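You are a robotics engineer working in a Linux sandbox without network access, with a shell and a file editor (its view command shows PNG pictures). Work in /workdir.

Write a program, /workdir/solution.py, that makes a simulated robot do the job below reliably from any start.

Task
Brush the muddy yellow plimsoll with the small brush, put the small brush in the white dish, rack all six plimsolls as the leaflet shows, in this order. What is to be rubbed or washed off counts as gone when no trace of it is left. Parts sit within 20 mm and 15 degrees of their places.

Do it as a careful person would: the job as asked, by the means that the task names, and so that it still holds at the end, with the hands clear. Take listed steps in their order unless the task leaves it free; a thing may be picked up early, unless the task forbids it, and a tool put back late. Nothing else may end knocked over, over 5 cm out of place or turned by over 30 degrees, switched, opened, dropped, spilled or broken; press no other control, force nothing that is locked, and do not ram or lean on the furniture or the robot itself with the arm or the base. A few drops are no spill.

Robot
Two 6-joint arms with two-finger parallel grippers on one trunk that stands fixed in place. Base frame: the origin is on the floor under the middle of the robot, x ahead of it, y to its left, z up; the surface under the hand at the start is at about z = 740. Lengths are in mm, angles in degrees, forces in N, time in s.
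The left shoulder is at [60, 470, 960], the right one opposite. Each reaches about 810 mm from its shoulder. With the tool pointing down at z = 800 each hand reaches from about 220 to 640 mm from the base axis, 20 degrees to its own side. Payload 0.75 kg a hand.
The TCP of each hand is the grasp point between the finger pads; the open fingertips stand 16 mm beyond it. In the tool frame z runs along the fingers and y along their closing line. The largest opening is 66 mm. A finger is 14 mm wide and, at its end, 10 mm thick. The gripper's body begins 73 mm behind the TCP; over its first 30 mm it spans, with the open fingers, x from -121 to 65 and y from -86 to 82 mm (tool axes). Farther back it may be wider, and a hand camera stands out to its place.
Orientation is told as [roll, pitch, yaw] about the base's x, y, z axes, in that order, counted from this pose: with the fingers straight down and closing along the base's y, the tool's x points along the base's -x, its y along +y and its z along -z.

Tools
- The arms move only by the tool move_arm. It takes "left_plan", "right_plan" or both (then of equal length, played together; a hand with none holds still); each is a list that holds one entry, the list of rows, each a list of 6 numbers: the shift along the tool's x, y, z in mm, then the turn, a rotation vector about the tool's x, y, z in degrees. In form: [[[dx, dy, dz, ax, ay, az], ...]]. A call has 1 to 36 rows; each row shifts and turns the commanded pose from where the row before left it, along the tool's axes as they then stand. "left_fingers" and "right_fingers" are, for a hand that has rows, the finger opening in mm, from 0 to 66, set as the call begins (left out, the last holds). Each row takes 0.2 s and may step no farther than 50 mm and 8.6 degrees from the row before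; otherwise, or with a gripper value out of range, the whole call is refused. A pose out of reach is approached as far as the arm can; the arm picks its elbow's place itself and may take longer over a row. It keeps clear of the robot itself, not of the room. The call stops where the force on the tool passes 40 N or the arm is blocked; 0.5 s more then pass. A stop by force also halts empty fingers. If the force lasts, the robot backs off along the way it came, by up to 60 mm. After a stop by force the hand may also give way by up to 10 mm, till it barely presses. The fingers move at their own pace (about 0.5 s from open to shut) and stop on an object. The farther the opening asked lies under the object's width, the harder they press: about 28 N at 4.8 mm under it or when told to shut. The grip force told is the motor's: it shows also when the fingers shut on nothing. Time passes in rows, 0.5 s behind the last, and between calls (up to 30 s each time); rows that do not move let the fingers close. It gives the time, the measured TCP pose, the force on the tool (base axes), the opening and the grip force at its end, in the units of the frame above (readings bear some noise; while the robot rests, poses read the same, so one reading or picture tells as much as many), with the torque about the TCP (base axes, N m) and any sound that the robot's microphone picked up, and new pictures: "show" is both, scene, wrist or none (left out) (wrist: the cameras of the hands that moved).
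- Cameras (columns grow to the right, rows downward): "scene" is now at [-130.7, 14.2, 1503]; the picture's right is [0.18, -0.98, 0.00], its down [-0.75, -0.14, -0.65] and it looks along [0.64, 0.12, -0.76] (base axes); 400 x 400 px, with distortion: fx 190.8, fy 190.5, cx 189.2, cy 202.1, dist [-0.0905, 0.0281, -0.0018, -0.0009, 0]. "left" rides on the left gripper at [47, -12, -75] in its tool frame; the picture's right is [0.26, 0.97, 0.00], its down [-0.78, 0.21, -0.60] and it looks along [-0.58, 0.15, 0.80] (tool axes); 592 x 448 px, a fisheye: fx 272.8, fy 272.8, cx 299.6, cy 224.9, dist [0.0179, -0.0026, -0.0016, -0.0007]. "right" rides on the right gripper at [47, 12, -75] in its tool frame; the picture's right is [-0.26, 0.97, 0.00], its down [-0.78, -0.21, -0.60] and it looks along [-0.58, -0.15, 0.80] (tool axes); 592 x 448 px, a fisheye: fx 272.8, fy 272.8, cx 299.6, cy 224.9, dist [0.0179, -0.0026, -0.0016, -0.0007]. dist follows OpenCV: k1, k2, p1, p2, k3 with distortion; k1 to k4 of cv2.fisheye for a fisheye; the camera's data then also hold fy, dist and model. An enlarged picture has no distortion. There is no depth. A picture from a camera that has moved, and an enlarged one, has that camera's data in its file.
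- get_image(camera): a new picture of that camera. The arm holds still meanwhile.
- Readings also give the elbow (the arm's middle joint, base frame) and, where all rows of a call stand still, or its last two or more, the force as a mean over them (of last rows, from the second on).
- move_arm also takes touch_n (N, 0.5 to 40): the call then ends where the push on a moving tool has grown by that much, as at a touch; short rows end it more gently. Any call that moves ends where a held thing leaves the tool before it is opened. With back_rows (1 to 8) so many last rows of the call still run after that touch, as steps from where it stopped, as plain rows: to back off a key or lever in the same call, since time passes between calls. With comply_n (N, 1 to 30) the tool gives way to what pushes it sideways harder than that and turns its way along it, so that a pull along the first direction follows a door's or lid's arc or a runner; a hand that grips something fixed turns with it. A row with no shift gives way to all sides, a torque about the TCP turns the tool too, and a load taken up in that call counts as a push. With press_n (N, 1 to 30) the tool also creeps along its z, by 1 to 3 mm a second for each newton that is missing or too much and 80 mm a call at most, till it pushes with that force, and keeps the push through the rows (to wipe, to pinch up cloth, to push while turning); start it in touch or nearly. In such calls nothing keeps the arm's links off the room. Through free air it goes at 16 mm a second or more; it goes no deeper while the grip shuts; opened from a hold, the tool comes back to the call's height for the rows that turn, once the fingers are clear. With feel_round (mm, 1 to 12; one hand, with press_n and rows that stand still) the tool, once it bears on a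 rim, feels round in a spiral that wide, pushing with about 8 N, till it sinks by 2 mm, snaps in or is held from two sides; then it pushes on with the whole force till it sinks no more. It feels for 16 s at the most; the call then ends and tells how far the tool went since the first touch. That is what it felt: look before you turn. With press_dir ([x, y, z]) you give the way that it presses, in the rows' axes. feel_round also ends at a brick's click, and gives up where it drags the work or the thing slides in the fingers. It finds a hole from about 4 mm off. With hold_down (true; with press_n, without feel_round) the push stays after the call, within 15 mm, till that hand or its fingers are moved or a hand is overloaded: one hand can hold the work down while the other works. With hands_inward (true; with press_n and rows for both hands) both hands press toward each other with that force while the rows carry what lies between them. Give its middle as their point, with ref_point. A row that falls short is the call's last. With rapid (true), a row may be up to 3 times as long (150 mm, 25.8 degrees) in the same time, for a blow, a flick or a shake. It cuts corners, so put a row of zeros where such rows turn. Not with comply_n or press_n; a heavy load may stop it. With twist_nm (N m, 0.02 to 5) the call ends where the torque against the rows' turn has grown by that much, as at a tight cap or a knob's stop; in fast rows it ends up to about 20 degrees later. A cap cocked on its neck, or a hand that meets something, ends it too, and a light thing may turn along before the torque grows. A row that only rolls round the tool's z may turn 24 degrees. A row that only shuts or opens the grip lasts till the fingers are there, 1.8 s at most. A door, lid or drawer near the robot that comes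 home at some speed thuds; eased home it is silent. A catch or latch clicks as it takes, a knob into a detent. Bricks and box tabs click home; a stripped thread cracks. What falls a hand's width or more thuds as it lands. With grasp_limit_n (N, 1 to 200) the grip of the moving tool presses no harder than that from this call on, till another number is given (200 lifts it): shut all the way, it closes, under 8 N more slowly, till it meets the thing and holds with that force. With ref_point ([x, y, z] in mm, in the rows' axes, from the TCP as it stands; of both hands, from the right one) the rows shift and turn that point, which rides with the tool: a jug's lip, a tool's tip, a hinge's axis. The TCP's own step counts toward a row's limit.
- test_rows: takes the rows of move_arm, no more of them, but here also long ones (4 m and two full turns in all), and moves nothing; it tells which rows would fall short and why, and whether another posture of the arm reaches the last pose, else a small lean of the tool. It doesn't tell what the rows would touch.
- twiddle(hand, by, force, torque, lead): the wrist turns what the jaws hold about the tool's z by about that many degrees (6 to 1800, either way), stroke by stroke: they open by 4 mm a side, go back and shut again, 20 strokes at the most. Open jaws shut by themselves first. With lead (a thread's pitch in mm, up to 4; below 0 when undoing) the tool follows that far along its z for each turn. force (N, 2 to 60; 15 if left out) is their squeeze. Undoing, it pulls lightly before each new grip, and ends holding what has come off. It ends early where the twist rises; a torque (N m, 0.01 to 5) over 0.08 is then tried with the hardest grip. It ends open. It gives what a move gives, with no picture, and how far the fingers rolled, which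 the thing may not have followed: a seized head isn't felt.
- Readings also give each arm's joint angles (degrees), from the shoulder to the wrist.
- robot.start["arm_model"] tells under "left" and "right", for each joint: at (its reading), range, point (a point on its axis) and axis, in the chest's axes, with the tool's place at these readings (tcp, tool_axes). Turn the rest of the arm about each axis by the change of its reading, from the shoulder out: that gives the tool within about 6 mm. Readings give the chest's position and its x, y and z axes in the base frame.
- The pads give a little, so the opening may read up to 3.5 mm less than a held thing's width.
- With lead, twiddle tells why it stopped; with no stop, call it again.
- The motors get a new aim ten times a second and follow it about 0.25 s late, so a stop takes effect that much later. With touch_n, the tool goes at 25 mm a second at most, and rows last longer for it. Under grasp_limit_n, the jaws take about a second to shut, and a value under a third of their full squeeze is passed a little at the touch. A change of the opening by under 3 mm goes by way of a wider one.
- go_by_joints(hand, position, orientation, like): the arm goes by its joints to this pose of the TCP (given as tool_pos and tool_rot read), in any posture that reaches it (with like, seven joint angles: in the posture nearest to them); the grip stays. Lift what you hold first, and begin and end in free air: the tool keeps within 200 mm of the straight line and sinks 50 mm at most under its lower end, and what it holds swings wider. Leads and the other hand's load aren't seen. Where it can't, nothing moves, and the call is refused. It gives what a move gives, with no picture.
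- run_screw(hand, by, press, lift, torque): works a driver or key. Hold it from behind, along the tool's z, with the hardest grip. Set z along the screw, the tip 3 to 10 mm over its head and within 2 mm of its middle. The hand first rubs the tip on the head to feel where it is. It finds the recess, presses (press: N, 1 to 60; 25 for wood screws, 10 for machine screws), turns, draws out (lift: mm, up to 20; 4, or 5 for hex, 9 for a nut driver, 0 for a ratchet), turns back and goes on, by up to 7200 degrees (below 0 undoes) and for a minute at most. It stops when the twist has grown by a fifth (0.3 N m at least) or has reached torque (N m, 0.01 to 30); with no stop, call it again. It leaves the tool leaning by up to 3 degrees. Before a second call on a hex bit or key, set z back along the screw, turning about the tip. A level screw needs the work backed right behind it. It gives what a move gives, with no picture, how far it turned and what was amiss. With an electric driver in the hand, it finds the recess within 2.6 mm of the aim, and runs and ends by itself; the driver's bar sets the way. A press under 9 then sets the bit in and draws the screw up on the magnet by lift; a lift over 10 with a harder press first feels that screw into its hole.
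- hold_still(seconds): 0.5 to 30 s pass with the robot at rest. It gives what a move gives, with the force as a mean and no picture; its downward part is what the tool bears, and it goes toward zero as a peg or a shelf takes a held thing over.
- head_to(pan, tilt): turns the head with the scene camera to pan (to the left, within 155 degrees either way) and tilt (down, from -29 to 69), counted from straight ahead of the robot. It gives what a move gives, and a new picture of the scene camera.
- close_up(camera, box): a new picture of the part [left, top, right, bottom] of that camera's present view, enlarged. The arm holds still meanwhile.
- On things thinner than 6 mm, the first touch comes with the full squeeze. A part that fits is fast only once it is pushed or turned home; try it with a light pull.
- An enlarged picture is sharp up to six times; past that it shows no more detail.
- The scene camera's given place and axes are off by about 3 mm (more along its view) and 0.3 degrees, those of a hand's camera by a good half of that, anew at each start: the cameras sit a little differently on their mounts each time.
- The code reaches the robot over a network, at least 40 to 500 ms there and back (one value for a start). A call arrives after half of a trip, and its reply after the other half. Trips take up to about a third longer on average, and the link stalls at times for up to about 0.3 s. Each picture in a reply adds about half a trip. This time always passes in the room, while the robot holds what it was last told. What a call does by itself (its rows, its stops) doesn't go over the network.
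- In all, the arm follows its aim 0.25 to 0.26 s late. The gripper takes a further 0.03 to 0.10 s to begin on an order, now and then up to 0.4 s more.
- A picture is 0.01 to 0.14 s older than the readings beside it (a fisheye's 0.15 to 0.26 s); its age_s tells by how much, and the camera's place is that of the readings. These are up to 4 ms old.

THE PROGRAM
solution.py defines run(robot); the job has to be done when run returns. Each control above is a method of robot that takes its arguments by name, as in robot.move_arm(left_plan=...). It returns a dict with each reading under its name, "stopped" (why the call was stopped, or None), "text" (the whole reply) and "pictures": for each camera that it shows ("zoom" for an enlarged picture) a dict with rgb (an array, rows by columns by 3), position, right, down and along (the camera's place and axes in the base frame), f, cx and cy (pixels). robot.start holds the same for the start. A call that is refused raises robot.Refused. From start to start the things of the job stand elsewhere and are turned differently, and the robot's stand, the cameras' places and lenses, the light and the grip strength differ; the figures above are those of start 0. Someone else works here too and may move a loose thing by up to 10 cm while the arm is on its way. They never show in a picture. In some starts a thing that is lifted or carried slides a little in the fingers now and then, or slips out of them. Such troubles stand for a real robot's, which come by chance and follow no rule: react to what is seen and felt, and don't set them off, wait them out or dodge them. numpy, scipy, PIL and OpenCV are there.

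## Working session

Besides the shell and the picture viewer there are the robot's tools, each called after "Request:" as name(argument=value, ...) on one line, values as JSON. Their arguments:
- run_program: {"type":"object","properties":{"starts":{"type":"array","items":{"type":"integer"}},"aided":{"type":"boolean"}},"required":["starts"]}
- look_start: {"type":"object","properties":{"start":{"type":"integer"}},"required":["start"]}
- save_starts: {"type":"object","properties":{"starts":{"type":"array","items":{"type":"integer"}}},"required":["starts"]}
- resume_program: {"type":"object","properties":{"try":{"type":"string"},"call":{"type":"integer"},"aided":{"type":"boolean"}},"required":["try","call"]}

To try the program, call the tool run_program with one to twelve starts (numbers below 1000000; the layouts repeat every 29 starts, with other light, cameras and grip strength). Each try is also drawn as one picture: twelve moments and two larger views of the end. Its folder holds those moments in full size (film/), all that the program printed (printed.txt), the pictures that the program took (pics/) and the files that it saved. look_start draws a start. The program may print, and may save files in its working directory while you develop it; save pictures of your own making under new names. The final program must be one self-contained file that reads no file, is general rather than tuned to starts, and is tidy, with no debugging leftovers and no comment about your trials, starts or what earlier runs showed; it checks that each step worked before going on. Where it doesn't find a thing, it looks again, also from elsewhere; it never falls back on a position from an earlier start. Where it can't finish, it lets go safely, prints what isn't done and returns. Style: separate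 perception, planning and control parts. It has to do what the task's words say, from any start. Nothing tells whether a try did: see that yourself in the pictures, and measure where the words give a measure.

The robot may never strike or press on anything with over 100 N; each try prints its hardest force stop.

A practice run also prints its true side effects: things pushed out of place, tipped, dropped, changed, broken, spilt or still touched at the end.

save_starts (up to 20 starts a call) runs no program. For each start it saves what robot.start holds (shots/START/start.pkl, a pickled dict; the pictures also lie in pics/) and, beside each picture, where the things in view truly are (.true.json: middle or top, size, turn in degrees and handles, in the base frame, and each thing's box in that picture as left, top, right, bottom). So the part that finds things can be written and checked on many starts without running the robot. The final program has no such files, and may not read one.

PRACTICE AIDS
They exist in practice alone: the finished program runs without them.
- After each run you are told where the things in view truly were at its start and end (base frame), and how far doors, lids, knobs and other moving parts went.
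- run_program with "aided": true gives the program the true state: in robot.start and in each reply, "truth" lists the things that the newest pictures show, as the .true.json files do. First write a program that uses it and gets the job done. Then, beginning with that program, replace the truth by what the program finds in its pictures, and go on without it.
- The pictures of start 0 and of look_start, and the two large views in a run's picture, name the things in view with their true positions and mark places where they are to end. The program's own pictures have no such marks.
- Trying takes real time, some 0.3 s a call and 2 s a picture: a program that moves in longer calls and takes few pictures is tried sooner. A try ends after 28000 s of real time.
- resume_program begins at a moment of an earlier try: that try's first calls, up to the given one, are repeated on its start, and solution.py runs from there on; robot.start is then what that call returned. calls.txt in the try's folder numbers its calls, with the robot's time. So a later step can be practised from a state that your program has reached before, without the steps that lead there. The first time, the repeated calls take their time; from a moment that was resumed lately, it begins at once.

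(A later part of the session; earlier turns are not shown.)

```bash
cd /workdir/runs/004_start1; ls . pics film; head -c 1500 printed.txt; cat calls.txt; python3 - <<'E'
import cv2,numpy as np,glob
f=sorted(glob.glob('pics/*zoom*.png'));print(f)
ims=[cv2.resize(cv2.imread(x),(700,700),interpolation=cv2.INTER_CUBIC) for x in f]
cv2.imwrite('/workdir/dev/m.png',np.vstack([np.hstack(ims[1:3]),np.hstack(ims[3:5])]))
cv2.imwrite('/workdir/dev/m2.png',np.vstack([np.hstack(ims[5:7]),np.hstack(ims[7:9])]))
E
```

```text
.:
calls.txt
film
film.png
pics
printed.txt
solution.py

film:
00_0s.png
01_0s.png
02_6s.png
03_6s.png
04_6s.png
05_6s.png
06_13s.png
07_13s.png
08_20s.png
09_20s.png
10_24s.png
11_24s.png

pics:
000_left.json
000_left.png
000_right.json
000_right.png
000_scene.json
000_scene.png
004_scene.json
004_scene.png
005_zoom.json
005_zoom.png
006_zoom.json
006_zoom.png
007_zoom.json
007_zoom.png
008_zoom.json
008_zoom.png
009_zoom.json
009_zoom.png
010_zoom.json
010_zoom.png
011_zoom.json
011_zoom.png
012_zoom.json
012_zoom.png
013_zoom.json
013_zoom.png
014_left.json
014_left.png
016_zoom.json
016_zoom.png
017_left.json
017_left.png
018_left.json
018_left.png
021_right.json
021_right.png
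/workdir/runs/004_start1 ['.link', 'solution.py', 'printed.txt', 'pics']
[{'name': 'small brush', 'centre': [530.0, -119.0, 756.0], 'size': [105.0, 36.0, 32.0], 'yaw': -16.0, 'tilt': 0, 'foot_top_z': [740.0, 772.0]}, {'name': 'muddy yellow plimsoll', 'centre': [363.0, 146.0, 763.0], 'size': [152.0, 54.0, 47.0], 'yaw': -177.0, 'tilt': 0, 'foot_top_z': [740.0, 787.0]}, {'name': 'dish', 'top': [504.0, -239.0, 744.0], 'size': [73.0, 138.0], 'yaw': -76.0}, {'name': 'left red plimsoll', 'centre': [369.0, -89.0, 763.0], 'size': [152.0, 54.0, 47.0], 'yaw': 22.0, 'tilt': 0, 'foot_top_z': [740.0, 787.0]}, {'name': 'right red plimsoll', 'centre': [367.0, 394.0, 763.0], 'size': [152.0, 54.0, 47.0], 'yaw': -165.0, 'tilt': 0, 'foot_top_z': [740.0, 787.0]}, {'name': 'right yellow plimsoll', 'centre': [364.0, 270.0, 763.0], 'size': [152.0, 54.0, 47.0], 'yaw': -148.0, 'tilt': 0, 'foot_top_z': [740.0, 787.0]}, {'name': 'left blue plimsoll', 'centre': [358.0, 42.0, 763.0], 'size': [152.0, 54.0, 47.0], 'yaw': -177.0, 'tilt': 0, 'foot_top_z': [740.0, 787.0]}, {'name': 'right blue plimsoll', 'centre': [384.0, 559.0, 763.0], 'size': [152.0, 54.0, 47.0], 'yaw': 31.0, 'tilt': 0, 'foot_top_z': [740.0, 787.0]}, {'name': 'white dish', 'centre': [504.0, -239.0, 748.0], 'size': [85.0, 150.0, 16.0], 'yaw': -76.0, 'tilt': 0, 'foot_top_z': [740.0, 756.0]}, {'name': 'plimsoll leaflet', 'centre': [719.0, 111.0, 873.0], 'size': [420.0, 193.0, 265.0], 'yaw': -85.0, 'tilt': 0, 'foot_top_z': [740.0, 1005.0]}]
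left1 3.2 s move_arm
2 6.1 s move_arm
3 6.3 s get_image
4 6.6 s close_up
5 6.9 s close_up
6 7.2 s close_up
7 7.5 s close_up
8 7.7 s close_up
9 8.0 s close_up
10 8.3 s close_up
11 8.5 s close_up
12 8.8 s close_up
13 12.4 s move_arm
14 12.7 s close_up
15 14.6 s move_arm
16 16.4 s move_arm
17 20.2 s move_arm
18 23.8 s move_arm
['pics/005_zoom.png', 'pics/006_zoom.png', 'pics/007_zoom.png', 'pics/008_zoom.png', 'pics/009_zoom.png', 'pics/010_zoom.png', 'pics/011_zoom.png', 'pics/012_zoom.png', 'pics/013_zoom.png', 'pics/016_zoom.png']
```

View /workdir/dev/m.png

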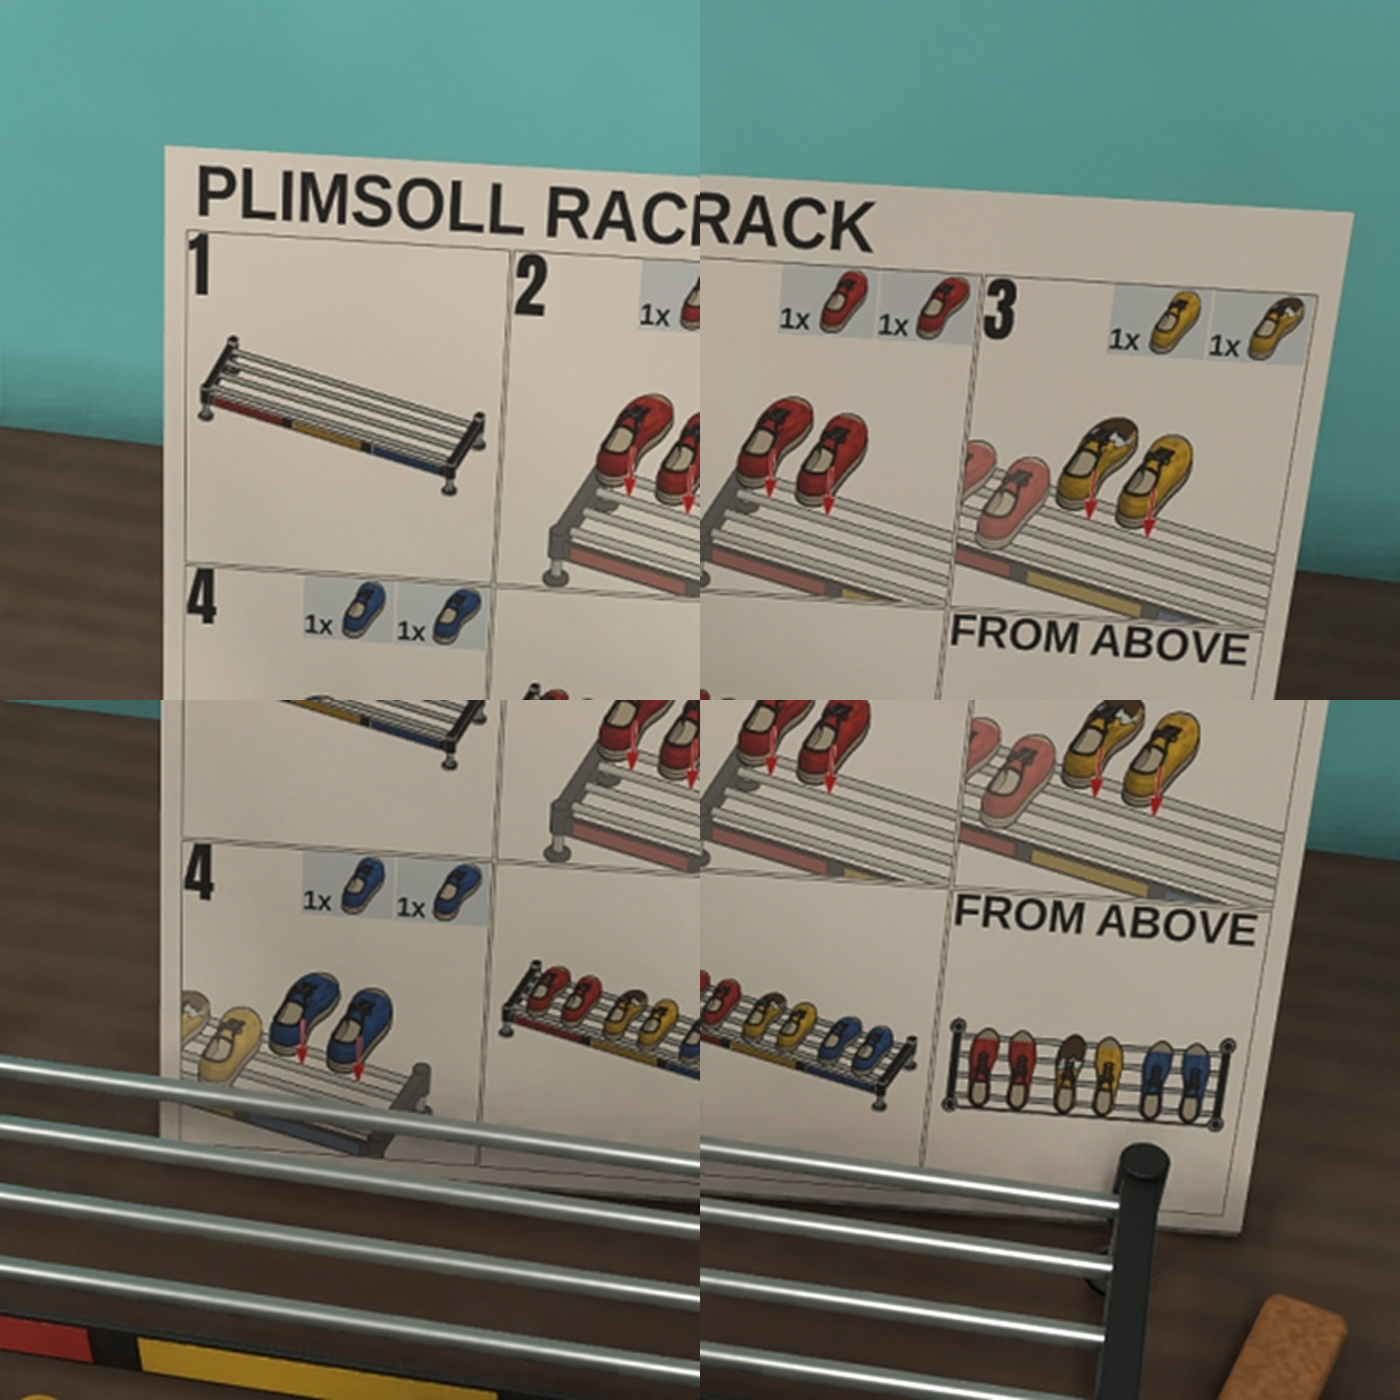

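View /workdir/dev/m2.png

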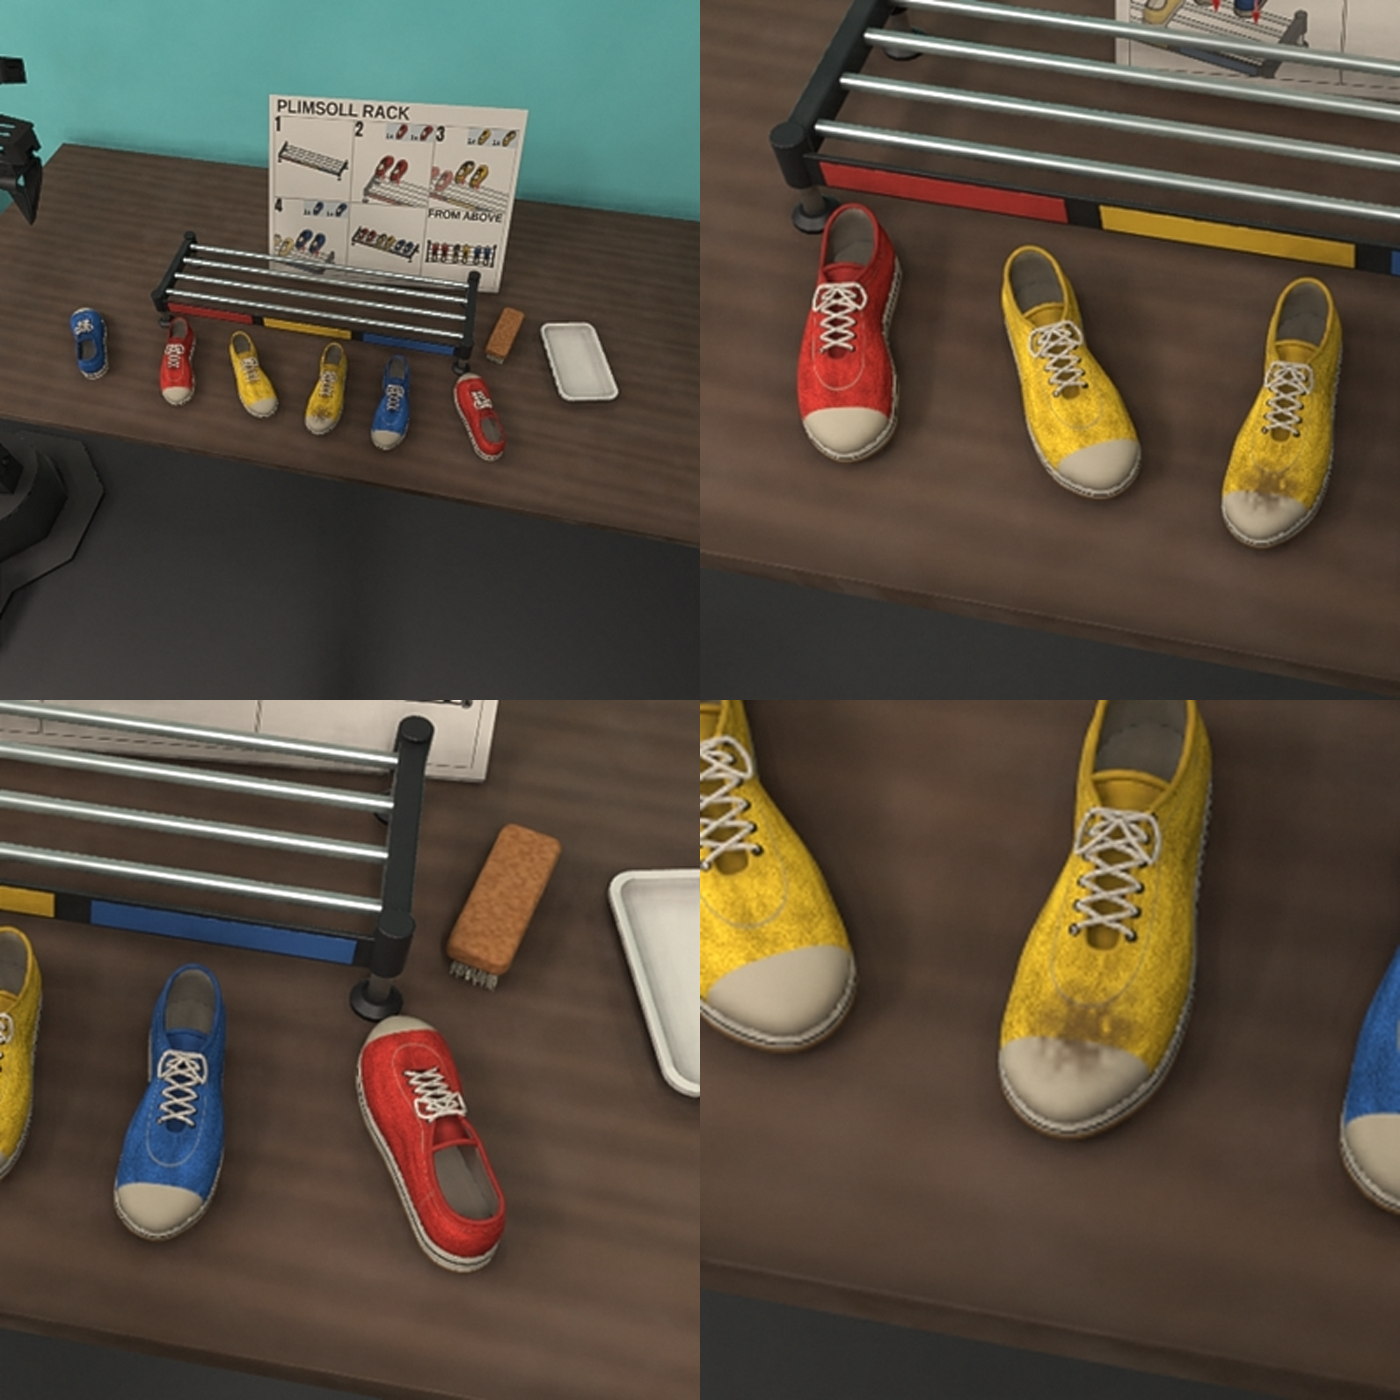

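View /workdir/runs/004_start1/film.png

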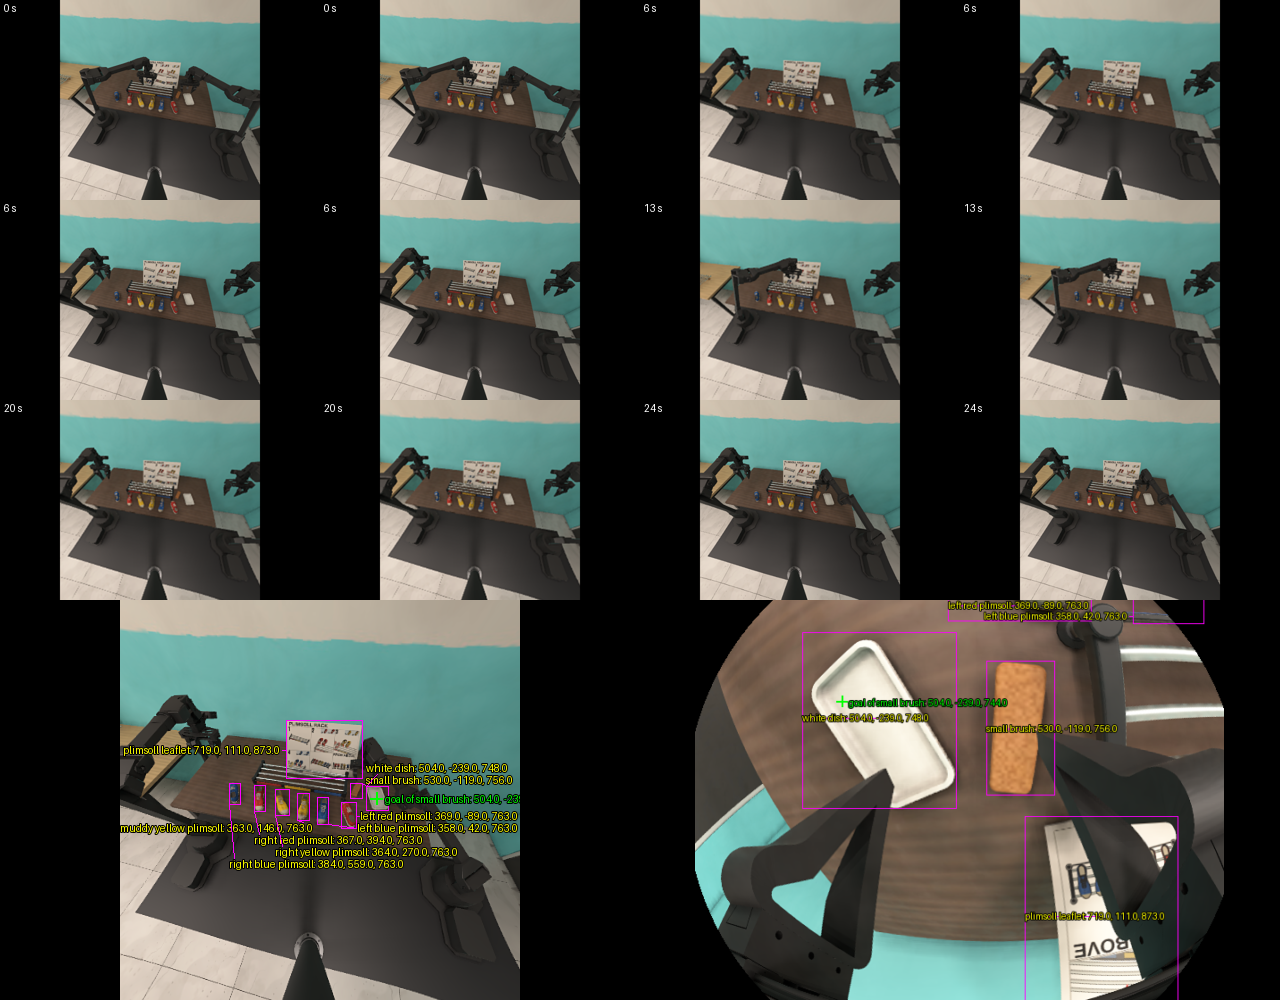

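```bash
cd /workdir/runs/004_start1; python3 - <<'E'
import cv2,numpy as np,glob
f=['014_left','017_left','018_left','021_right']
ims=[cv2.imread('pics/'+x+'.png') for x in f]
cv2.imwrite('/workdir/dev/m.png',np.vstack([np.hstack(ims[0:2]),np.hstack(ims[2:4])]))
print(cv2.imread('pics/016_zoom.png').shape)
E
cat pics/016_zoom.json; sed -n 3,30p printed.txt | cut -c1-200
```

```text
(592, 592, 3)
{"position": [409.8, 139.6, 1055.5], "right": [-0.2358, 0.9675, -0.0912], "down": [0.5287, 0.2064, 0.8233], "along": [0.8154, 0.1459, -0.5602], "f": 361.2, "cx": 294.7, "cy": 132.0, "age_s": 0.239}left cmd [ 330.  520. 1080.] [0, 0, 0] got [330.0, 520.0, 1071.1] [-0.7, 0.8, 0.1] [1.3, -1.5, -5.1] None 3.2
t: 3.2
left_tool_pos: [330.0, 520.0, 1071.1]
left_tool_rot: [-0.7, 0.8, 0.1]
left_ft_force: [1.3, -1.5, -5.1]
left_mean force: [0.83, 0.62, -4.53]
left_wrist_torque: [0.1, -0.22, 0.0]
left_gripper_width: 66.0
left_grasp_force: 0.0
left_joint angles: [-10.9, -15.4, 0.0, 104.3, 0.5, 92.1, -10.8]
left_elbow: [39.9, 467.5, 1264.6]
right_tool_pos: [389.7, -145.0, 978.0]
right_tool_rot: [-0.7, 0.8, 0.3]
right_ft_force: [0.0, -1.5, -1.2]
right_mean force: [-0.66, -0.84, -0.76]
right_wrist_torque: [0.17, -0.07, 0.02]
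right_gripper_width: 65.9
right_grasp_force: 0.0
right_joint angles: [44.6, 22.3, 0.0, 74.8, 0.1, 83.9, 44.2]
right_elbow: [182.8, -349.9, 1216.3]
left joints allow a turn about the tool's z of: [160.0, -180.0]
chest position: [-0.0, 0.2, 960.0]
chest axes: [[1.0, 0.0, 0.0], [0.0, 1.0, 0.0], [0.0, 0.0, 1.0]]
head pan, tilt: [11.4, 53.8]
right cmd [ 330. -420. 1080.] [0, 0, 0] got [330.6, -418.9, 1079.7] [0.6, 0.0, 0.0] [6.9, 1.1, 4.3] None 6.1
taken
[{'name': 'small brush', 'centre': [530.0, -119.0, 756.0], 'size': [105.0, 36.0, 32.0], 'yaw': -16.0, 'tilt': 0, 'foot_top_z': [740.0, 772.0]}, {'name': 'muddy yellow plimsoll', 'centre': [363.0, 146.
3.89 times; it has an f, cx and cy of its own
```

View /workdir/dev/m.png

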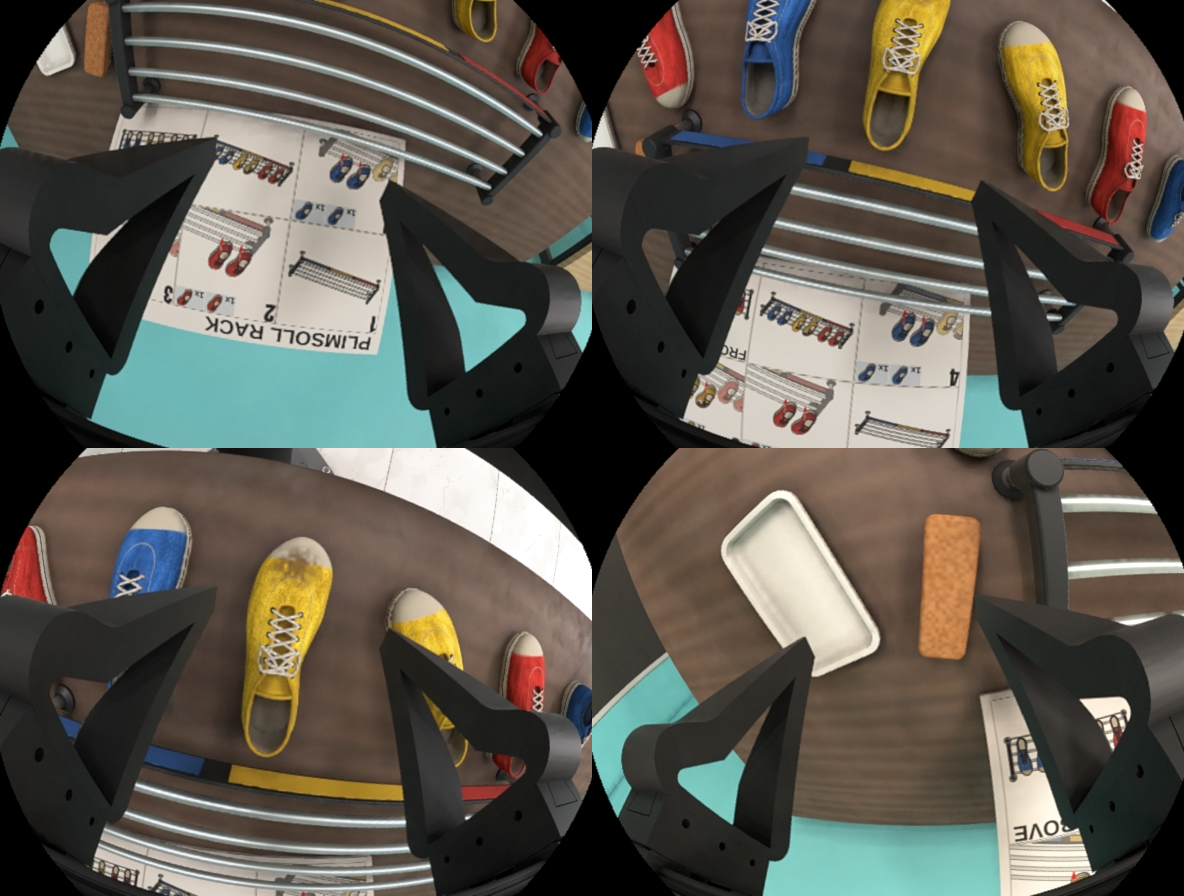

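```bash
cd /workdir; cat > dev/base.py <<'E'
import numpy as np, pickle, os, json
from scipy.spatial.transform import Rotation as Rot
R0=np.diag([-1.,1,-1])
def rotm(r): return Rot.from_euler('xyz',r,degrees=True).as_matrix()@R0
LOG=[]
def keep(tag,o):
    LOG.append((tag,{k:v for k,v in o.items() if k not in('arm_model',)}))
def dump(): pickle.dump(LOG,open('log.pkl','wb'))
class A:
    def __init__(s,robot,h):
        s.r=robot;s.h=h;s.p=np.array(robot.start[h+'_tool_pos']);s.R=rotm(robot.start[h+'_tool_rot'])
    def go(s,p,rot,step=35,tag='go',still=2,**k):
        p=np.array(p,float);R=rotm(rot)
        rv=Rot.from_matrix(s.R.T@R).as_rotvec(degrees=True)
        n=int(max(1,np.ceil(np.linalg.norm(p-s.p)/step),np.ceil(np.linalg.norm(rv)/7)))
        rows=[];Rc=s.R
        for i in range(n):
            rows.append(list(Rc.T@(p-s.p)/n)+list(rv/n));Rc=Rc@Rot.from_rotvec(rv/n,degrees=True).as_matrix()
        rows+= [[0]*6]*still
        if 'fingers' in k: k[s.h+'_fingers']=k.pop('fingers')
        o=s.r.move_arm(**{s.h+'_plan':[[[float(v) for v in r] for r in rows]]},**k)
        s.p=p;s.R=R
        print(s.h,'cmd',p.round(1),np.round(rot,1),'got',o[s.h+'_tool_pos'],o[s.h+'_tool_rot'],'F',o[s.h+'_ft_force'],'w',o[s.h+'_gripper_width'],o[s.h+'_grasp_force'],o['stopped'],o['t'])
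        keep(tag,o)
        return o
def proj(pic,P):
    import cv2
    P=np.atleast_2d(np.array(P,float))-pic['position']
    q=np.c_[P@pic['right'],P@pic['down'],P@pic['along']]
    fy=pic.get('fy',pic['f'])
    if pic.get('model')=='fisheye':
        r=np.hypot(q[:,0],q[:,1]);th=np.arctan2(r,q[:,2]);k=pic['dist']
        td=th*(1+k[0]*th**2+k[1]*th**4+k[2]*th**6+k[3]*th**8)
        x,y=q[:,0]/r*td,q[:,1]/r*td
    else:
        x,y=q[:,0]/q[:,2],q[:,1]/q[:,2]
        if 'dist' in pic:
            k1,k2,p1,p2,k3=pic['dist'];r2=x*x+y*y;g=1+k1*r2+k2*r2**2+k3*r2**3
            x,y=x*g+2*p1*x*y+p2*(r2+2*x*x),y*g+p1*(r2+2*y*y)+2*p2*x*y
    return np.c_[pic['f']*x+pic['cx'],fy*y+pic['cy']]
def zoom(robot,cam,pic,P,half,tag='zoom'):
    u,v=proj(pic,P)[0]
    o=robot.close_up(camera=cam,box=[int(u-half),int(v-half),int(u+half),int(v+half)]);keep(tag,o);return o
E
cat dev/base.py > solution.py; cat >> solution.py <<'E'
def run(robot):
    L=A(robot,'left');R=A(robot,'right')
    L.go([300,560,1080],[0,0,0])
    R.go([330,-420,1080],[0,0,0])
    sc=robot.get_image(camera='scene')['pictures']['scene']
    for P in ([520,380,790],[520,170,790],[520,-30,790]): zoom(robot,'scene',sc,P,30,'rack')
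    o=R.go([500,-60,950],[0,-10,0],show='wrist',tag='leaf')
    o=R.go([520,-10,960],[0,10,0],show='wrist',tag='leaf')
    pic=o['pictures']['right']
    zoom(robot,'right',pic,[680,-25,790],75,'leaf')
    zoom(robot,'right',pic,[680,110,790],75,'leaf')
    for P,r in (([500,-160,900],[30,20,0]),([480,-190,860],[55,20,0]),([480,-20,920],[0,30,0]),([380,-20,900],[0,0,0])):
        R.go(P,r,show='wrist',tag='rackv')
    # gripper from the scene camera
    R.go([330,-200,950],[0,0,0])
    for yaw in (0,-45,-90):
      for w in (66,20):
        R.go([330,-200,900],[0,0,yaw],fingers=w,still=4)
        zoom(robot,'scene',sc,[330,-200,950],35,'grip')
    dump()
E
```

```text
(no output)
```

Request:
run_program(starts=[1], aided=true)

```text
start 1: the program ran to its end; ended at 39 s after 27 calls; force stops 0; side effects: none; picture: runs/005_start1/film.png
truly, at the start (base frame, mm): small brush middle [530.0, -119.0, 756.0], turned -16.0 degrees; muddy yellow plimsoll middle [363.0, 146.0, 763.0], turned -177.0 degrees; dish top [504.0, -239.0, 744.0], turned -76.0 degrees; left red plimsoll middle [369.0, -89.0, 763.0], turned 22.0 degrees; right red plimsoll middle [367.0, 394.0, 763.0], turned -165.0 degrees; right yellow plimsoll middle [364.0, 270.0, 763.0], turned -148.0 degrees; left blue plimsoll middle [358.0, 42.0, 763.0], turned -177.0 degrees; right blue plimsoll middle [384.0, 559.0, 763.0], turned 31.0 degrees; white dish middle [504.0, -239.0, 748.0], turned -76.0 degrees; plimsoll leaflet middle [719.0, 111.0, 873.0], turned -85.0 degrees
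truly, at the end (base frame, mm): small brush middle [530.0, -119.0, 756.0], turned -16.0 degrees; muddy yellow plimsoll middle [363.0, 146.0, 763.0], turned -177.0 degrees; dish top [504.0, -239.0, 744.0], turned -76.0 degrees; left red plimsoll middle [369.0, -89.0, 763.0], turned 22.0 degrees; right red plimsoll middle [367.0, 394.0, 763.0], turned -165.0 degrees; right yellow plimsoll middle [364.0, 270.0, 763.0], turned -148.0 degrees; left blue plimsoll middle [358.0, 42.0, 763.0], turned -177.0 degrees; right blue plimsoll middle [384.0, 559.0, 763.0], turned 31.0 degrees; white dish middle [504.0, -239.0, 748.0], turned -76.0 degrees
left cmd [ 300.  560. 1080.] [0 0 0] got [298.1, 559.8, 1074.3] [-0.9, 0.2, 0.1] F [-2.8, -3.0, -5.2] w 66.0 0.0 None 3.4
right cmd [ 330. -420. 1080.] [0 0 0] got [330.6, -419.2, 1080.1] [0.7, 0.2, 0.0] F [7.2, 2.0, 3.7] w 65.9 0.0 None 6.3
right cmd [500. -60. 950.] [  0 -10   0] got [498.7, -63.0, 948.5] [-0.6, -9.2, 0.5] F [-3.4, -3.8, 0.6] w 65.9 0.1 None 10.9
right cmd [520. -10. 960.] [ 0 10  0] got [499.8, -62.2, 937.6] [-1.0, -8.7, 0.4] F [1.4, 1.8, -4.3] w 65.9 0.2 None 11.8
right cmd [ 500. -160.  900.] [30 20  0] got [499.8, -214.0, 880.7] [29.9, 1.2, -0.2] F [11.5, 3.7, -2.2] w 65.9 0.0 None 14.9
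right cmd [ 480. -190.  860.] [55 20  0] got [497.1, -240.1, 849.2] [55.4, -0.7, -0.1] F [2.5, 0.5, 2.9] w 65.9 0.2 None 16.9
right cmd [480. -20. 920.] [ 0 30  0] got [473.5, -76.9, 901.3] [2.8, 9.2, 0.6] F [-9.3, -8.2, 0.0] w 65.9 0.0 None 19.4
right cmd [380. -20. 900.] [0 0 0] got [389.3, -76.1, 836.6] [1.6, -20.0, -0.7] F [6.3, 9.7, -2.3] w 65.9 0.1 None 21.7
right cmd [ 330. -200.  950.] [0 0 0] got [322.3, -257.9, 865.9] [2.2, -20.2, -1.1] F [4.4, 5.6, -2.8] w 65.9 0.2 None 24.1
right cmd [ 330. -200.  900.] [0 0 0] got [337.8, -257.4, 821.1] [2.3, -20.4, -0.8] F [-4.3, -3.5, 3.5] w 65.9 0.1 None 25.9
right cmd [ 330. -200.  900.] [0 0 0] got [338.6, -257.1, 821.5] [2.3, -20.5, -0.7] F [-3.4, -3.3, 2.2] w 19.8 0.0 None 28.1
right cmd [ 330. -200.  900.] [  0   0 -45] got [340.5, -257.1, 822.4] [16.5, -12.9, -47.4] F [-2.7, -2.0, 2.3] w 66.0 0.0 None 31.2
right cmd [ 330. -200.  900.] [  0   0 -45] got [340.1, -256.6, 822.3] [16.5, -12.6, -47.5] F [-3.5, -3.5, 0.9] w 20.2 0.1 None 33.4
right cmd [ 330. -200.  900.] [  0   0 -90] got [341.9, -255.9, 822.7] [21.0, 2.6, -90.5] F [-1.9, -3.3, 2.9] w 66.1 0.1 None 36.5
right cmd [ 330. -200.  900.] [  0   0 -90] got [341.8, -255.5, 822.7] [21.0, 2.6, -90.4] F [-1.3, -2.4, 1.8] w 20.6 0.1 None 39.0
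```

```bash
cd /workdir/runs/005_start1; ls pics | tr '\n' ' '; python3 - <<'E'
import pickle,cv2,numpy as np
L=pickle.load(open('log.pkl','rb'))
print([t for t,o in L])
o=L[6][1]
print([k for k in o]); print('\n'.join(l for l in o['text'].split('\n') if not l.startswith('left_')))
ims=[cv2.resize(o['pictures']['zoom']['rgb'][:,:,::-1],(500,500)) for t,o in L if t in('rack','grip')]
cv2.imwrite('/workdir/dev/m.png',np.vstack([np.hstack(ims[i*3:i*3+3]) for i in range(3)]))
ims=[o['pictures']['zoom']['rgb'][:,:,::-1] for t,o in L if t in('leaf',) and 'zoom' in o['pictures']]
cv2.imwrite('/workdir/dev/m2.png',np.hstack(ims)[::-1,::-1])
E
```

```text
000_left.json 000_left.png 000_right.json 000_right.png 000_scene.json 000_scene.png 004_scene.json 004_scene.png 005_zoom.json 005_zoom.png 006_zoom.json 006_zoom.png 007_zoom.json 007_zoom.png 008_right.json 008_right.png 009_right.json 009_right.png 011_zoom.json 011_zoom.png 012_zoom.json 012_zoom.png 013_right.json 013_right.png 014_right.json 014_right.png 015_right.json 015_right.png 017_right.json 017_right.png 021_zoom.json 021_zoom.png 023_zoom.json 023_zoom.png 026_zoom.json 026_zoom.png 028_zoom.json 028_zoom.png 031_zoom.json 031_zoom.png 033_zoom.json 033_zoom.png ['go', 'go', 'rack', 'rack', 'rack', 'leaf', 'leaf', 'leaf', 'leaf', 'rackv', 'rackv', 'rackv', 'rackv', 'go', 'go', 'grip', 'go', 'grip', 'go', 'grip', 'go', 'grip', 'go', 'grip', 'go', 'grip']
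['stopped', 'text', 't', 'left_tool_pos', 'left_tool_rot', 'left_ft_force', 'left_wrist_torque', 'left_gripper_width', 'left_grasp_force', 'left_joint angles', 'left_elbow', 'right_tool_pos', 'right_tool_rot', 'right_ft_force', 'right_wrist_torque', 'right_gripper_width', 'right_grasp_force', 'right_joint angles', 'right_elbow', 'right hand out of reach, approached as far as the arm can', "right joints allow a turn about the tool's z of", 'chest position', 'chest axes', 'head pan, tilt', 'truth', 'pictures']
t: 11.8
right_tool_pos: [499.8, -62.2, 937.6]
right_tool_rot: [-1.0, -8.7, 0.4]
right_ft_force: [1.4, 1.8, -4.3]
right_wrist_torque: [-0.11, 0.2, 0.0]
right_gripper_width: 65.9
right_grasp_force: 0.2
right_joint angles: [45.1, 61.5, 0.0, 12.2, -6.9, 100.7, 43.1]
right_elbow: [265.6, -262.7, 1051.2]
right hand out of reach, approached as far as the arm can: row 1 (row 1: the arm is stretched; short by 18.0 mm and 7.0 degrees)
right joints allow a turn about the tool's z of: [130.0, -210.0]
chest position: [-0.0, 0.2, 960.0]
chest axes: [[1.0, 0.0, 0.0], [0.0, 1.0, 0.0], [0.0, 0.0, 1.0]]
head pan, tilt: [11.4, 53.8]
```

View /workdir/dev/m.png

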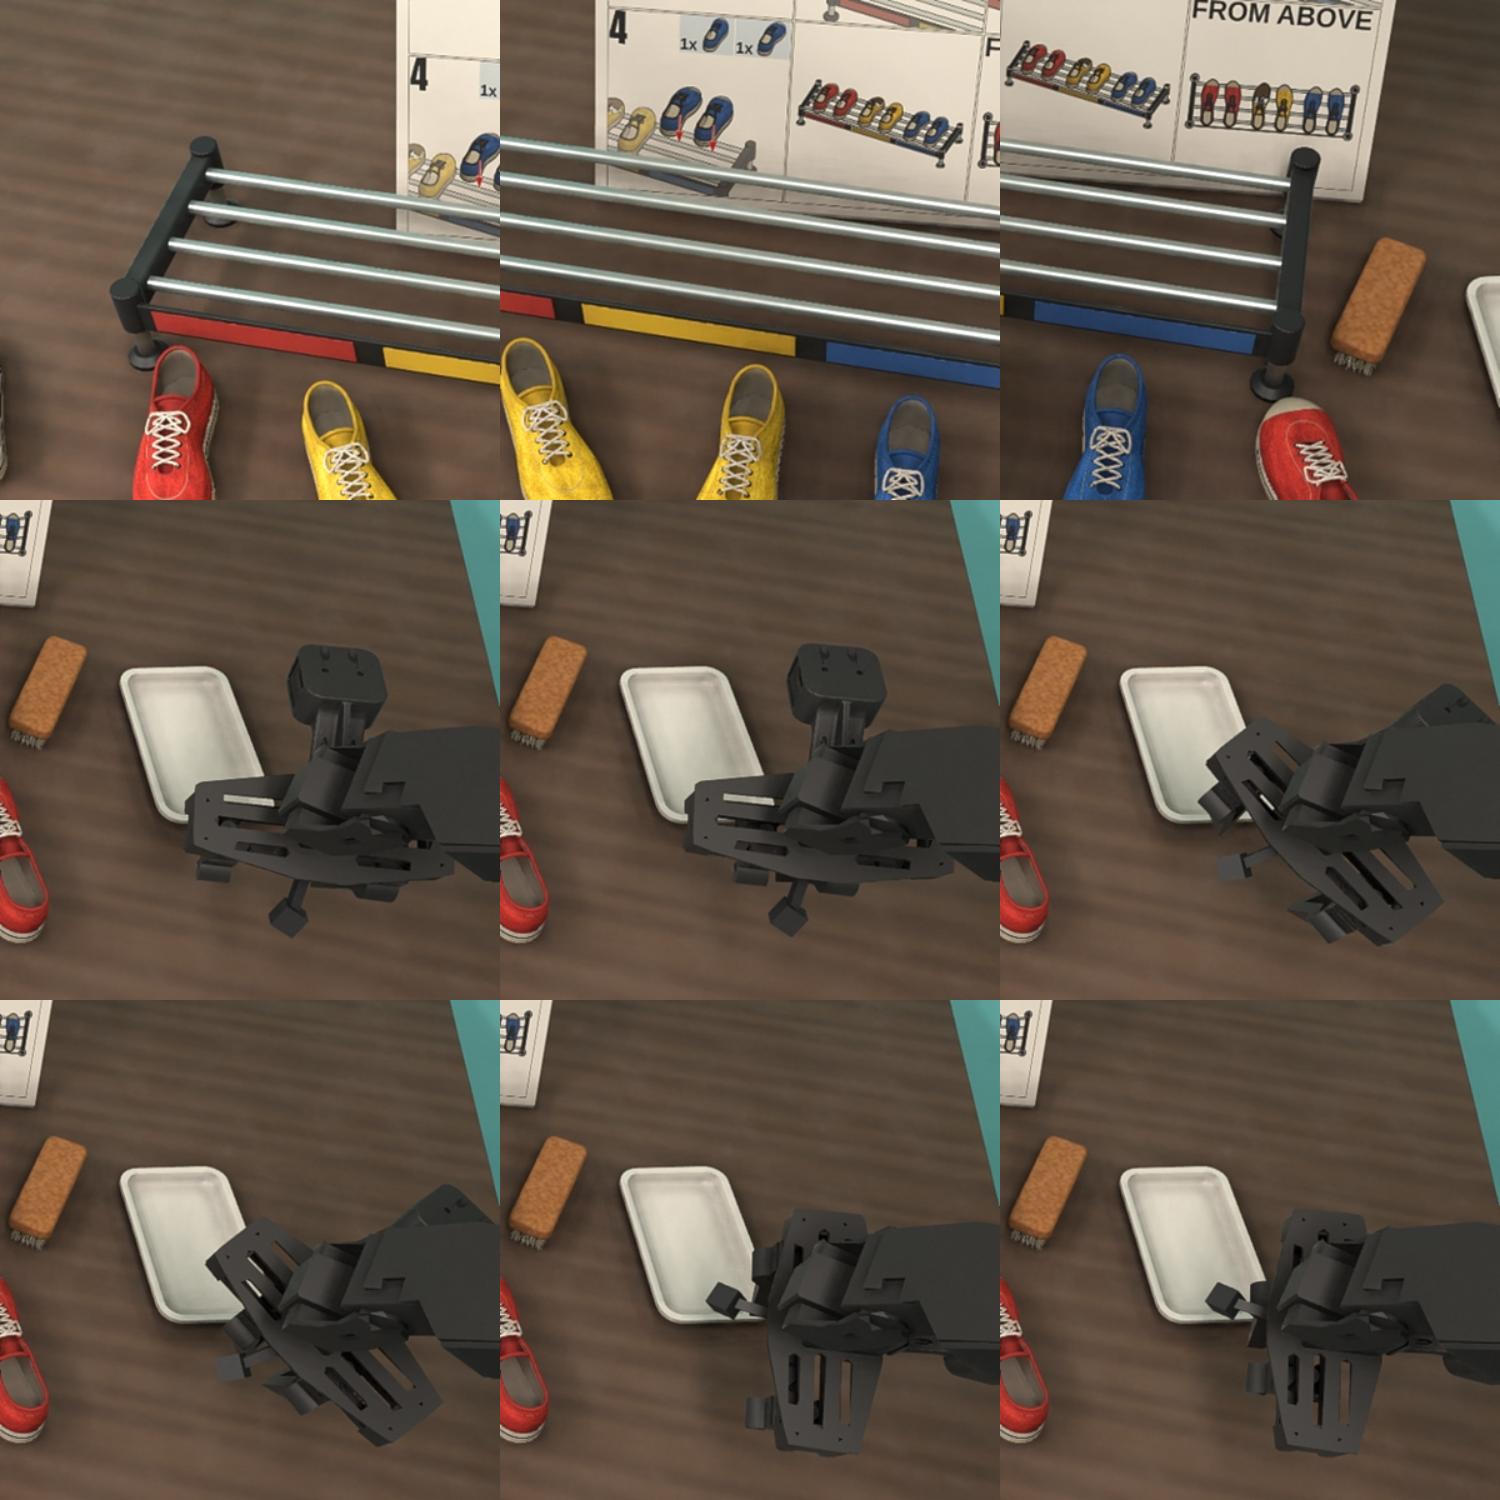

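View /workdir/dev/m2.png

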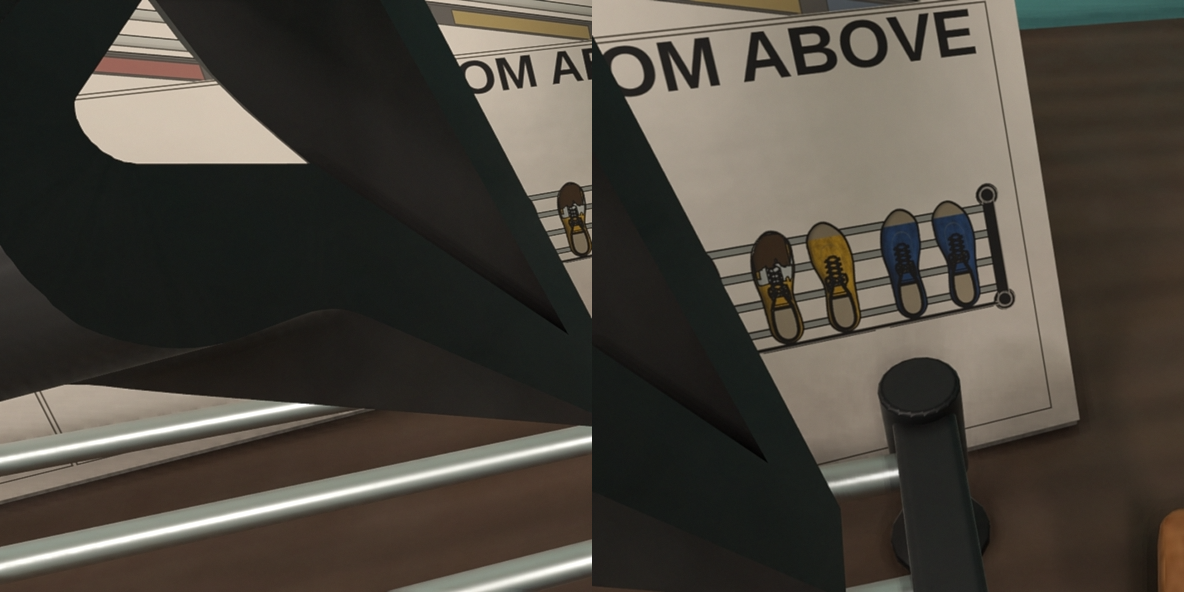

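```bash
cd /workdir; cat > dev/util.py <<'E'
import sys; sys.path.insert(0,'/workdir/dev')
from base import *
import cv2
def ray(pic,uv):
    uv=np.atleast_2d(np.array(uv,float))
    x=(uv[:,0]-pic['cx'])/pic['f'];y=(uv[:,1]-pic['cy'])/pic.get('fy',pic['f'])
    if pic.get('model')=='fisheye':
        td=np.hypot(x,y);th=td.copy();k=pic['dist']
        for _ in range(8): th=td/(1+k[0]*th**2+k[1]*th**4+k[2]*th**6+k[3]*th**8)
        d=np.c_[x/td*np.sin(th),y/td*np.sin(th),np.cos(th)]
    else: d=np.c_[x,y,np.ones_like(x)]
    d=d@np.array([pic['right'],pic['down'],pic['along']])
    return d/np.linalg.norm(d,axis=1)[:,None]
def onz(pic,uv,z):
    d=ray(pic,uv);p=np.array(pic['position']);return p+d*((z-p[2])/d[:,2])[:,None]
def tile(ims,n):
    ims=list(ims)
    while len(ims)%n: ims.append(np.zeros_like(ims[0]))
    return np.vstack([np.hstack(ims[i:i+n]) for i in range(0,len(ims),n)])
def save(name,rgb): cv2.imwrite('/workdir/dev/'+name+'.png',np.ascontiguousarray(rgb[:,:,::-1]))
def loadpic(path):
    p=json.load(open(path.replace('.png','.json')))
    p={k:(np.array(v) if isinstance(v,list) else v) for k,v in p.items()}
    p['rgb']=cv2.imread(path)[:,:,::-1].copy();return p
E
python3 - <<'E'
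import sys; sys.path.insert(0,'/workdir/dev')
from util import *
L=pickle.load(open('runs/005_start1/log.pkl','rb'))
Z=[o['pictures']['zoom'] for t,o in L if t=='rack']
def post(pic,foot,top):
    f=onz(pic,np.array(foot)*.8,743)[0]
    zs=np.arange(760,900,.5);e=[np.linalg.norm(onz(pic,np.array(top)*.8,z)[0,:2]-f[:2]) for z in zs]
    print(f.round(1),zs[np.argmin(e)],min(e))
post(Z[0],(146,357),(124,290));post(Z[0],(221,215),(203,146));post(Z[2],(273,384),(288,321))
for z in (800,810,820,830):
    print(z,onz(Z[0],np.array([(124,290),(203,146)])*.8,z).round().tolist(),onz(Z[2],np.array([(288,321),(305,159)])*.8,z).round().tolist())
    print('  bars',onz(Z[0],np.array([(151,284),(171,244),(190,207),(208,175)])*.8,z).round().tolist())
E
cat dev/base.py > solution.py; cat >> solution.py <<'E'
def run(robot):
    L=A(robot,'left');R=A(robot,'right')
    L.go([300,560,1080],[0,0,0])
    R.go([330,-420,1080],[0,0,0])
    sc=robot.get_image(camera='scene')['pictures']['scene']
    o=R.go([490,-50,950],[15,-15,0],show='wrist',tag='leaf',fingers=66)
    o=R.go([490,-30,960],[20,-25,10],show='wrist',tag='leaf')
    pic=o['pictures']['right']
    zoom(robot,'right',pic,[680,-25,800],70,'leaf')
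    for P,r in (([430,-50,900],[15,-30,0]),([500,-140,880],[35,0,0]),([500,-150,840],[60,0,0]),([400,-30,860],[10,-45,0])):
        R.go(P,r,show='wrist',tag='rackv')
    R.go([330,-200,1000],[0,0,0])
    # gripper from the scene camera
    for P,r in (([330,-50,1100],[70,0,0]),([330,-50,1100],[90,0,0])):
        R.go(P,r)
        zoom(robot,'scene',sc,np.array(P)+[0,-45,0],38,'grip')
    for a in (30,60,90,120):
        r=(Rot.from_euler('y',a,degrees=True)*Rot.from_euler('x',90,degrees=True)).as_euler('xyz',degrees=True)
        R.go(P,r)
        zoom(robot,'scene',sc,np.array(P)+[0,-45,0],38,'grip')
    dump()
E
```

```text
[453.1 450.  743. ] 810.0 2.044690835681455
[601.8 448.1 743. ] 810.5 0.91074416516827
[455.5 -56.6 743. ] 808.5 1.0684262593011469
800 [[463.0, 455.0, 800.0], [614.0, 454.0, 800.0]] [[463.0, -56.0, 800.0], [612.0, -57.0, 800.0]]
  bars [[472.0, 439.0, 800.0], [511.0, 440.0, 800.0], [550.0, 440.0, 800.0], [584.0, 439.0, 800.0]]
810 [[454.0, 448.0, 810.0], [603.0, 448.0, 810.0]] [[454.0, -55.0, 810.0], [601.0, -56.0, 810.0]]
  bars [[463.0, 433.0, 810.0], [502.0, 433.0, 810.0], [540.0, 434.0, 810.0], [574.0, 433.0, 810.0]]
820 [[446.0, 442.0, 820.0], [592.0, 441.0, 820.0]] [[446.0, -54.0, 820.0], [590.0, -55.0, 820.0]]
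  bars [[454.0, 427.0, 820.0], [493.0, 427.0, 820.0], [530.0, 428.0, 820.0], [564.0, 427.0, 820.0]]
830 [[437.0, 436.0, 830.0], [581.0, 435.0, 830.0]] [[437.0, -53.0, 830.0], [580.0, -54.0, 830.0]]
  bars [[446.0, 420.0, 830.0], [483.0, 421.0, 830.0], [520.0, 422.0, 830.0], [553.0, 421.0, 830.0]]
```

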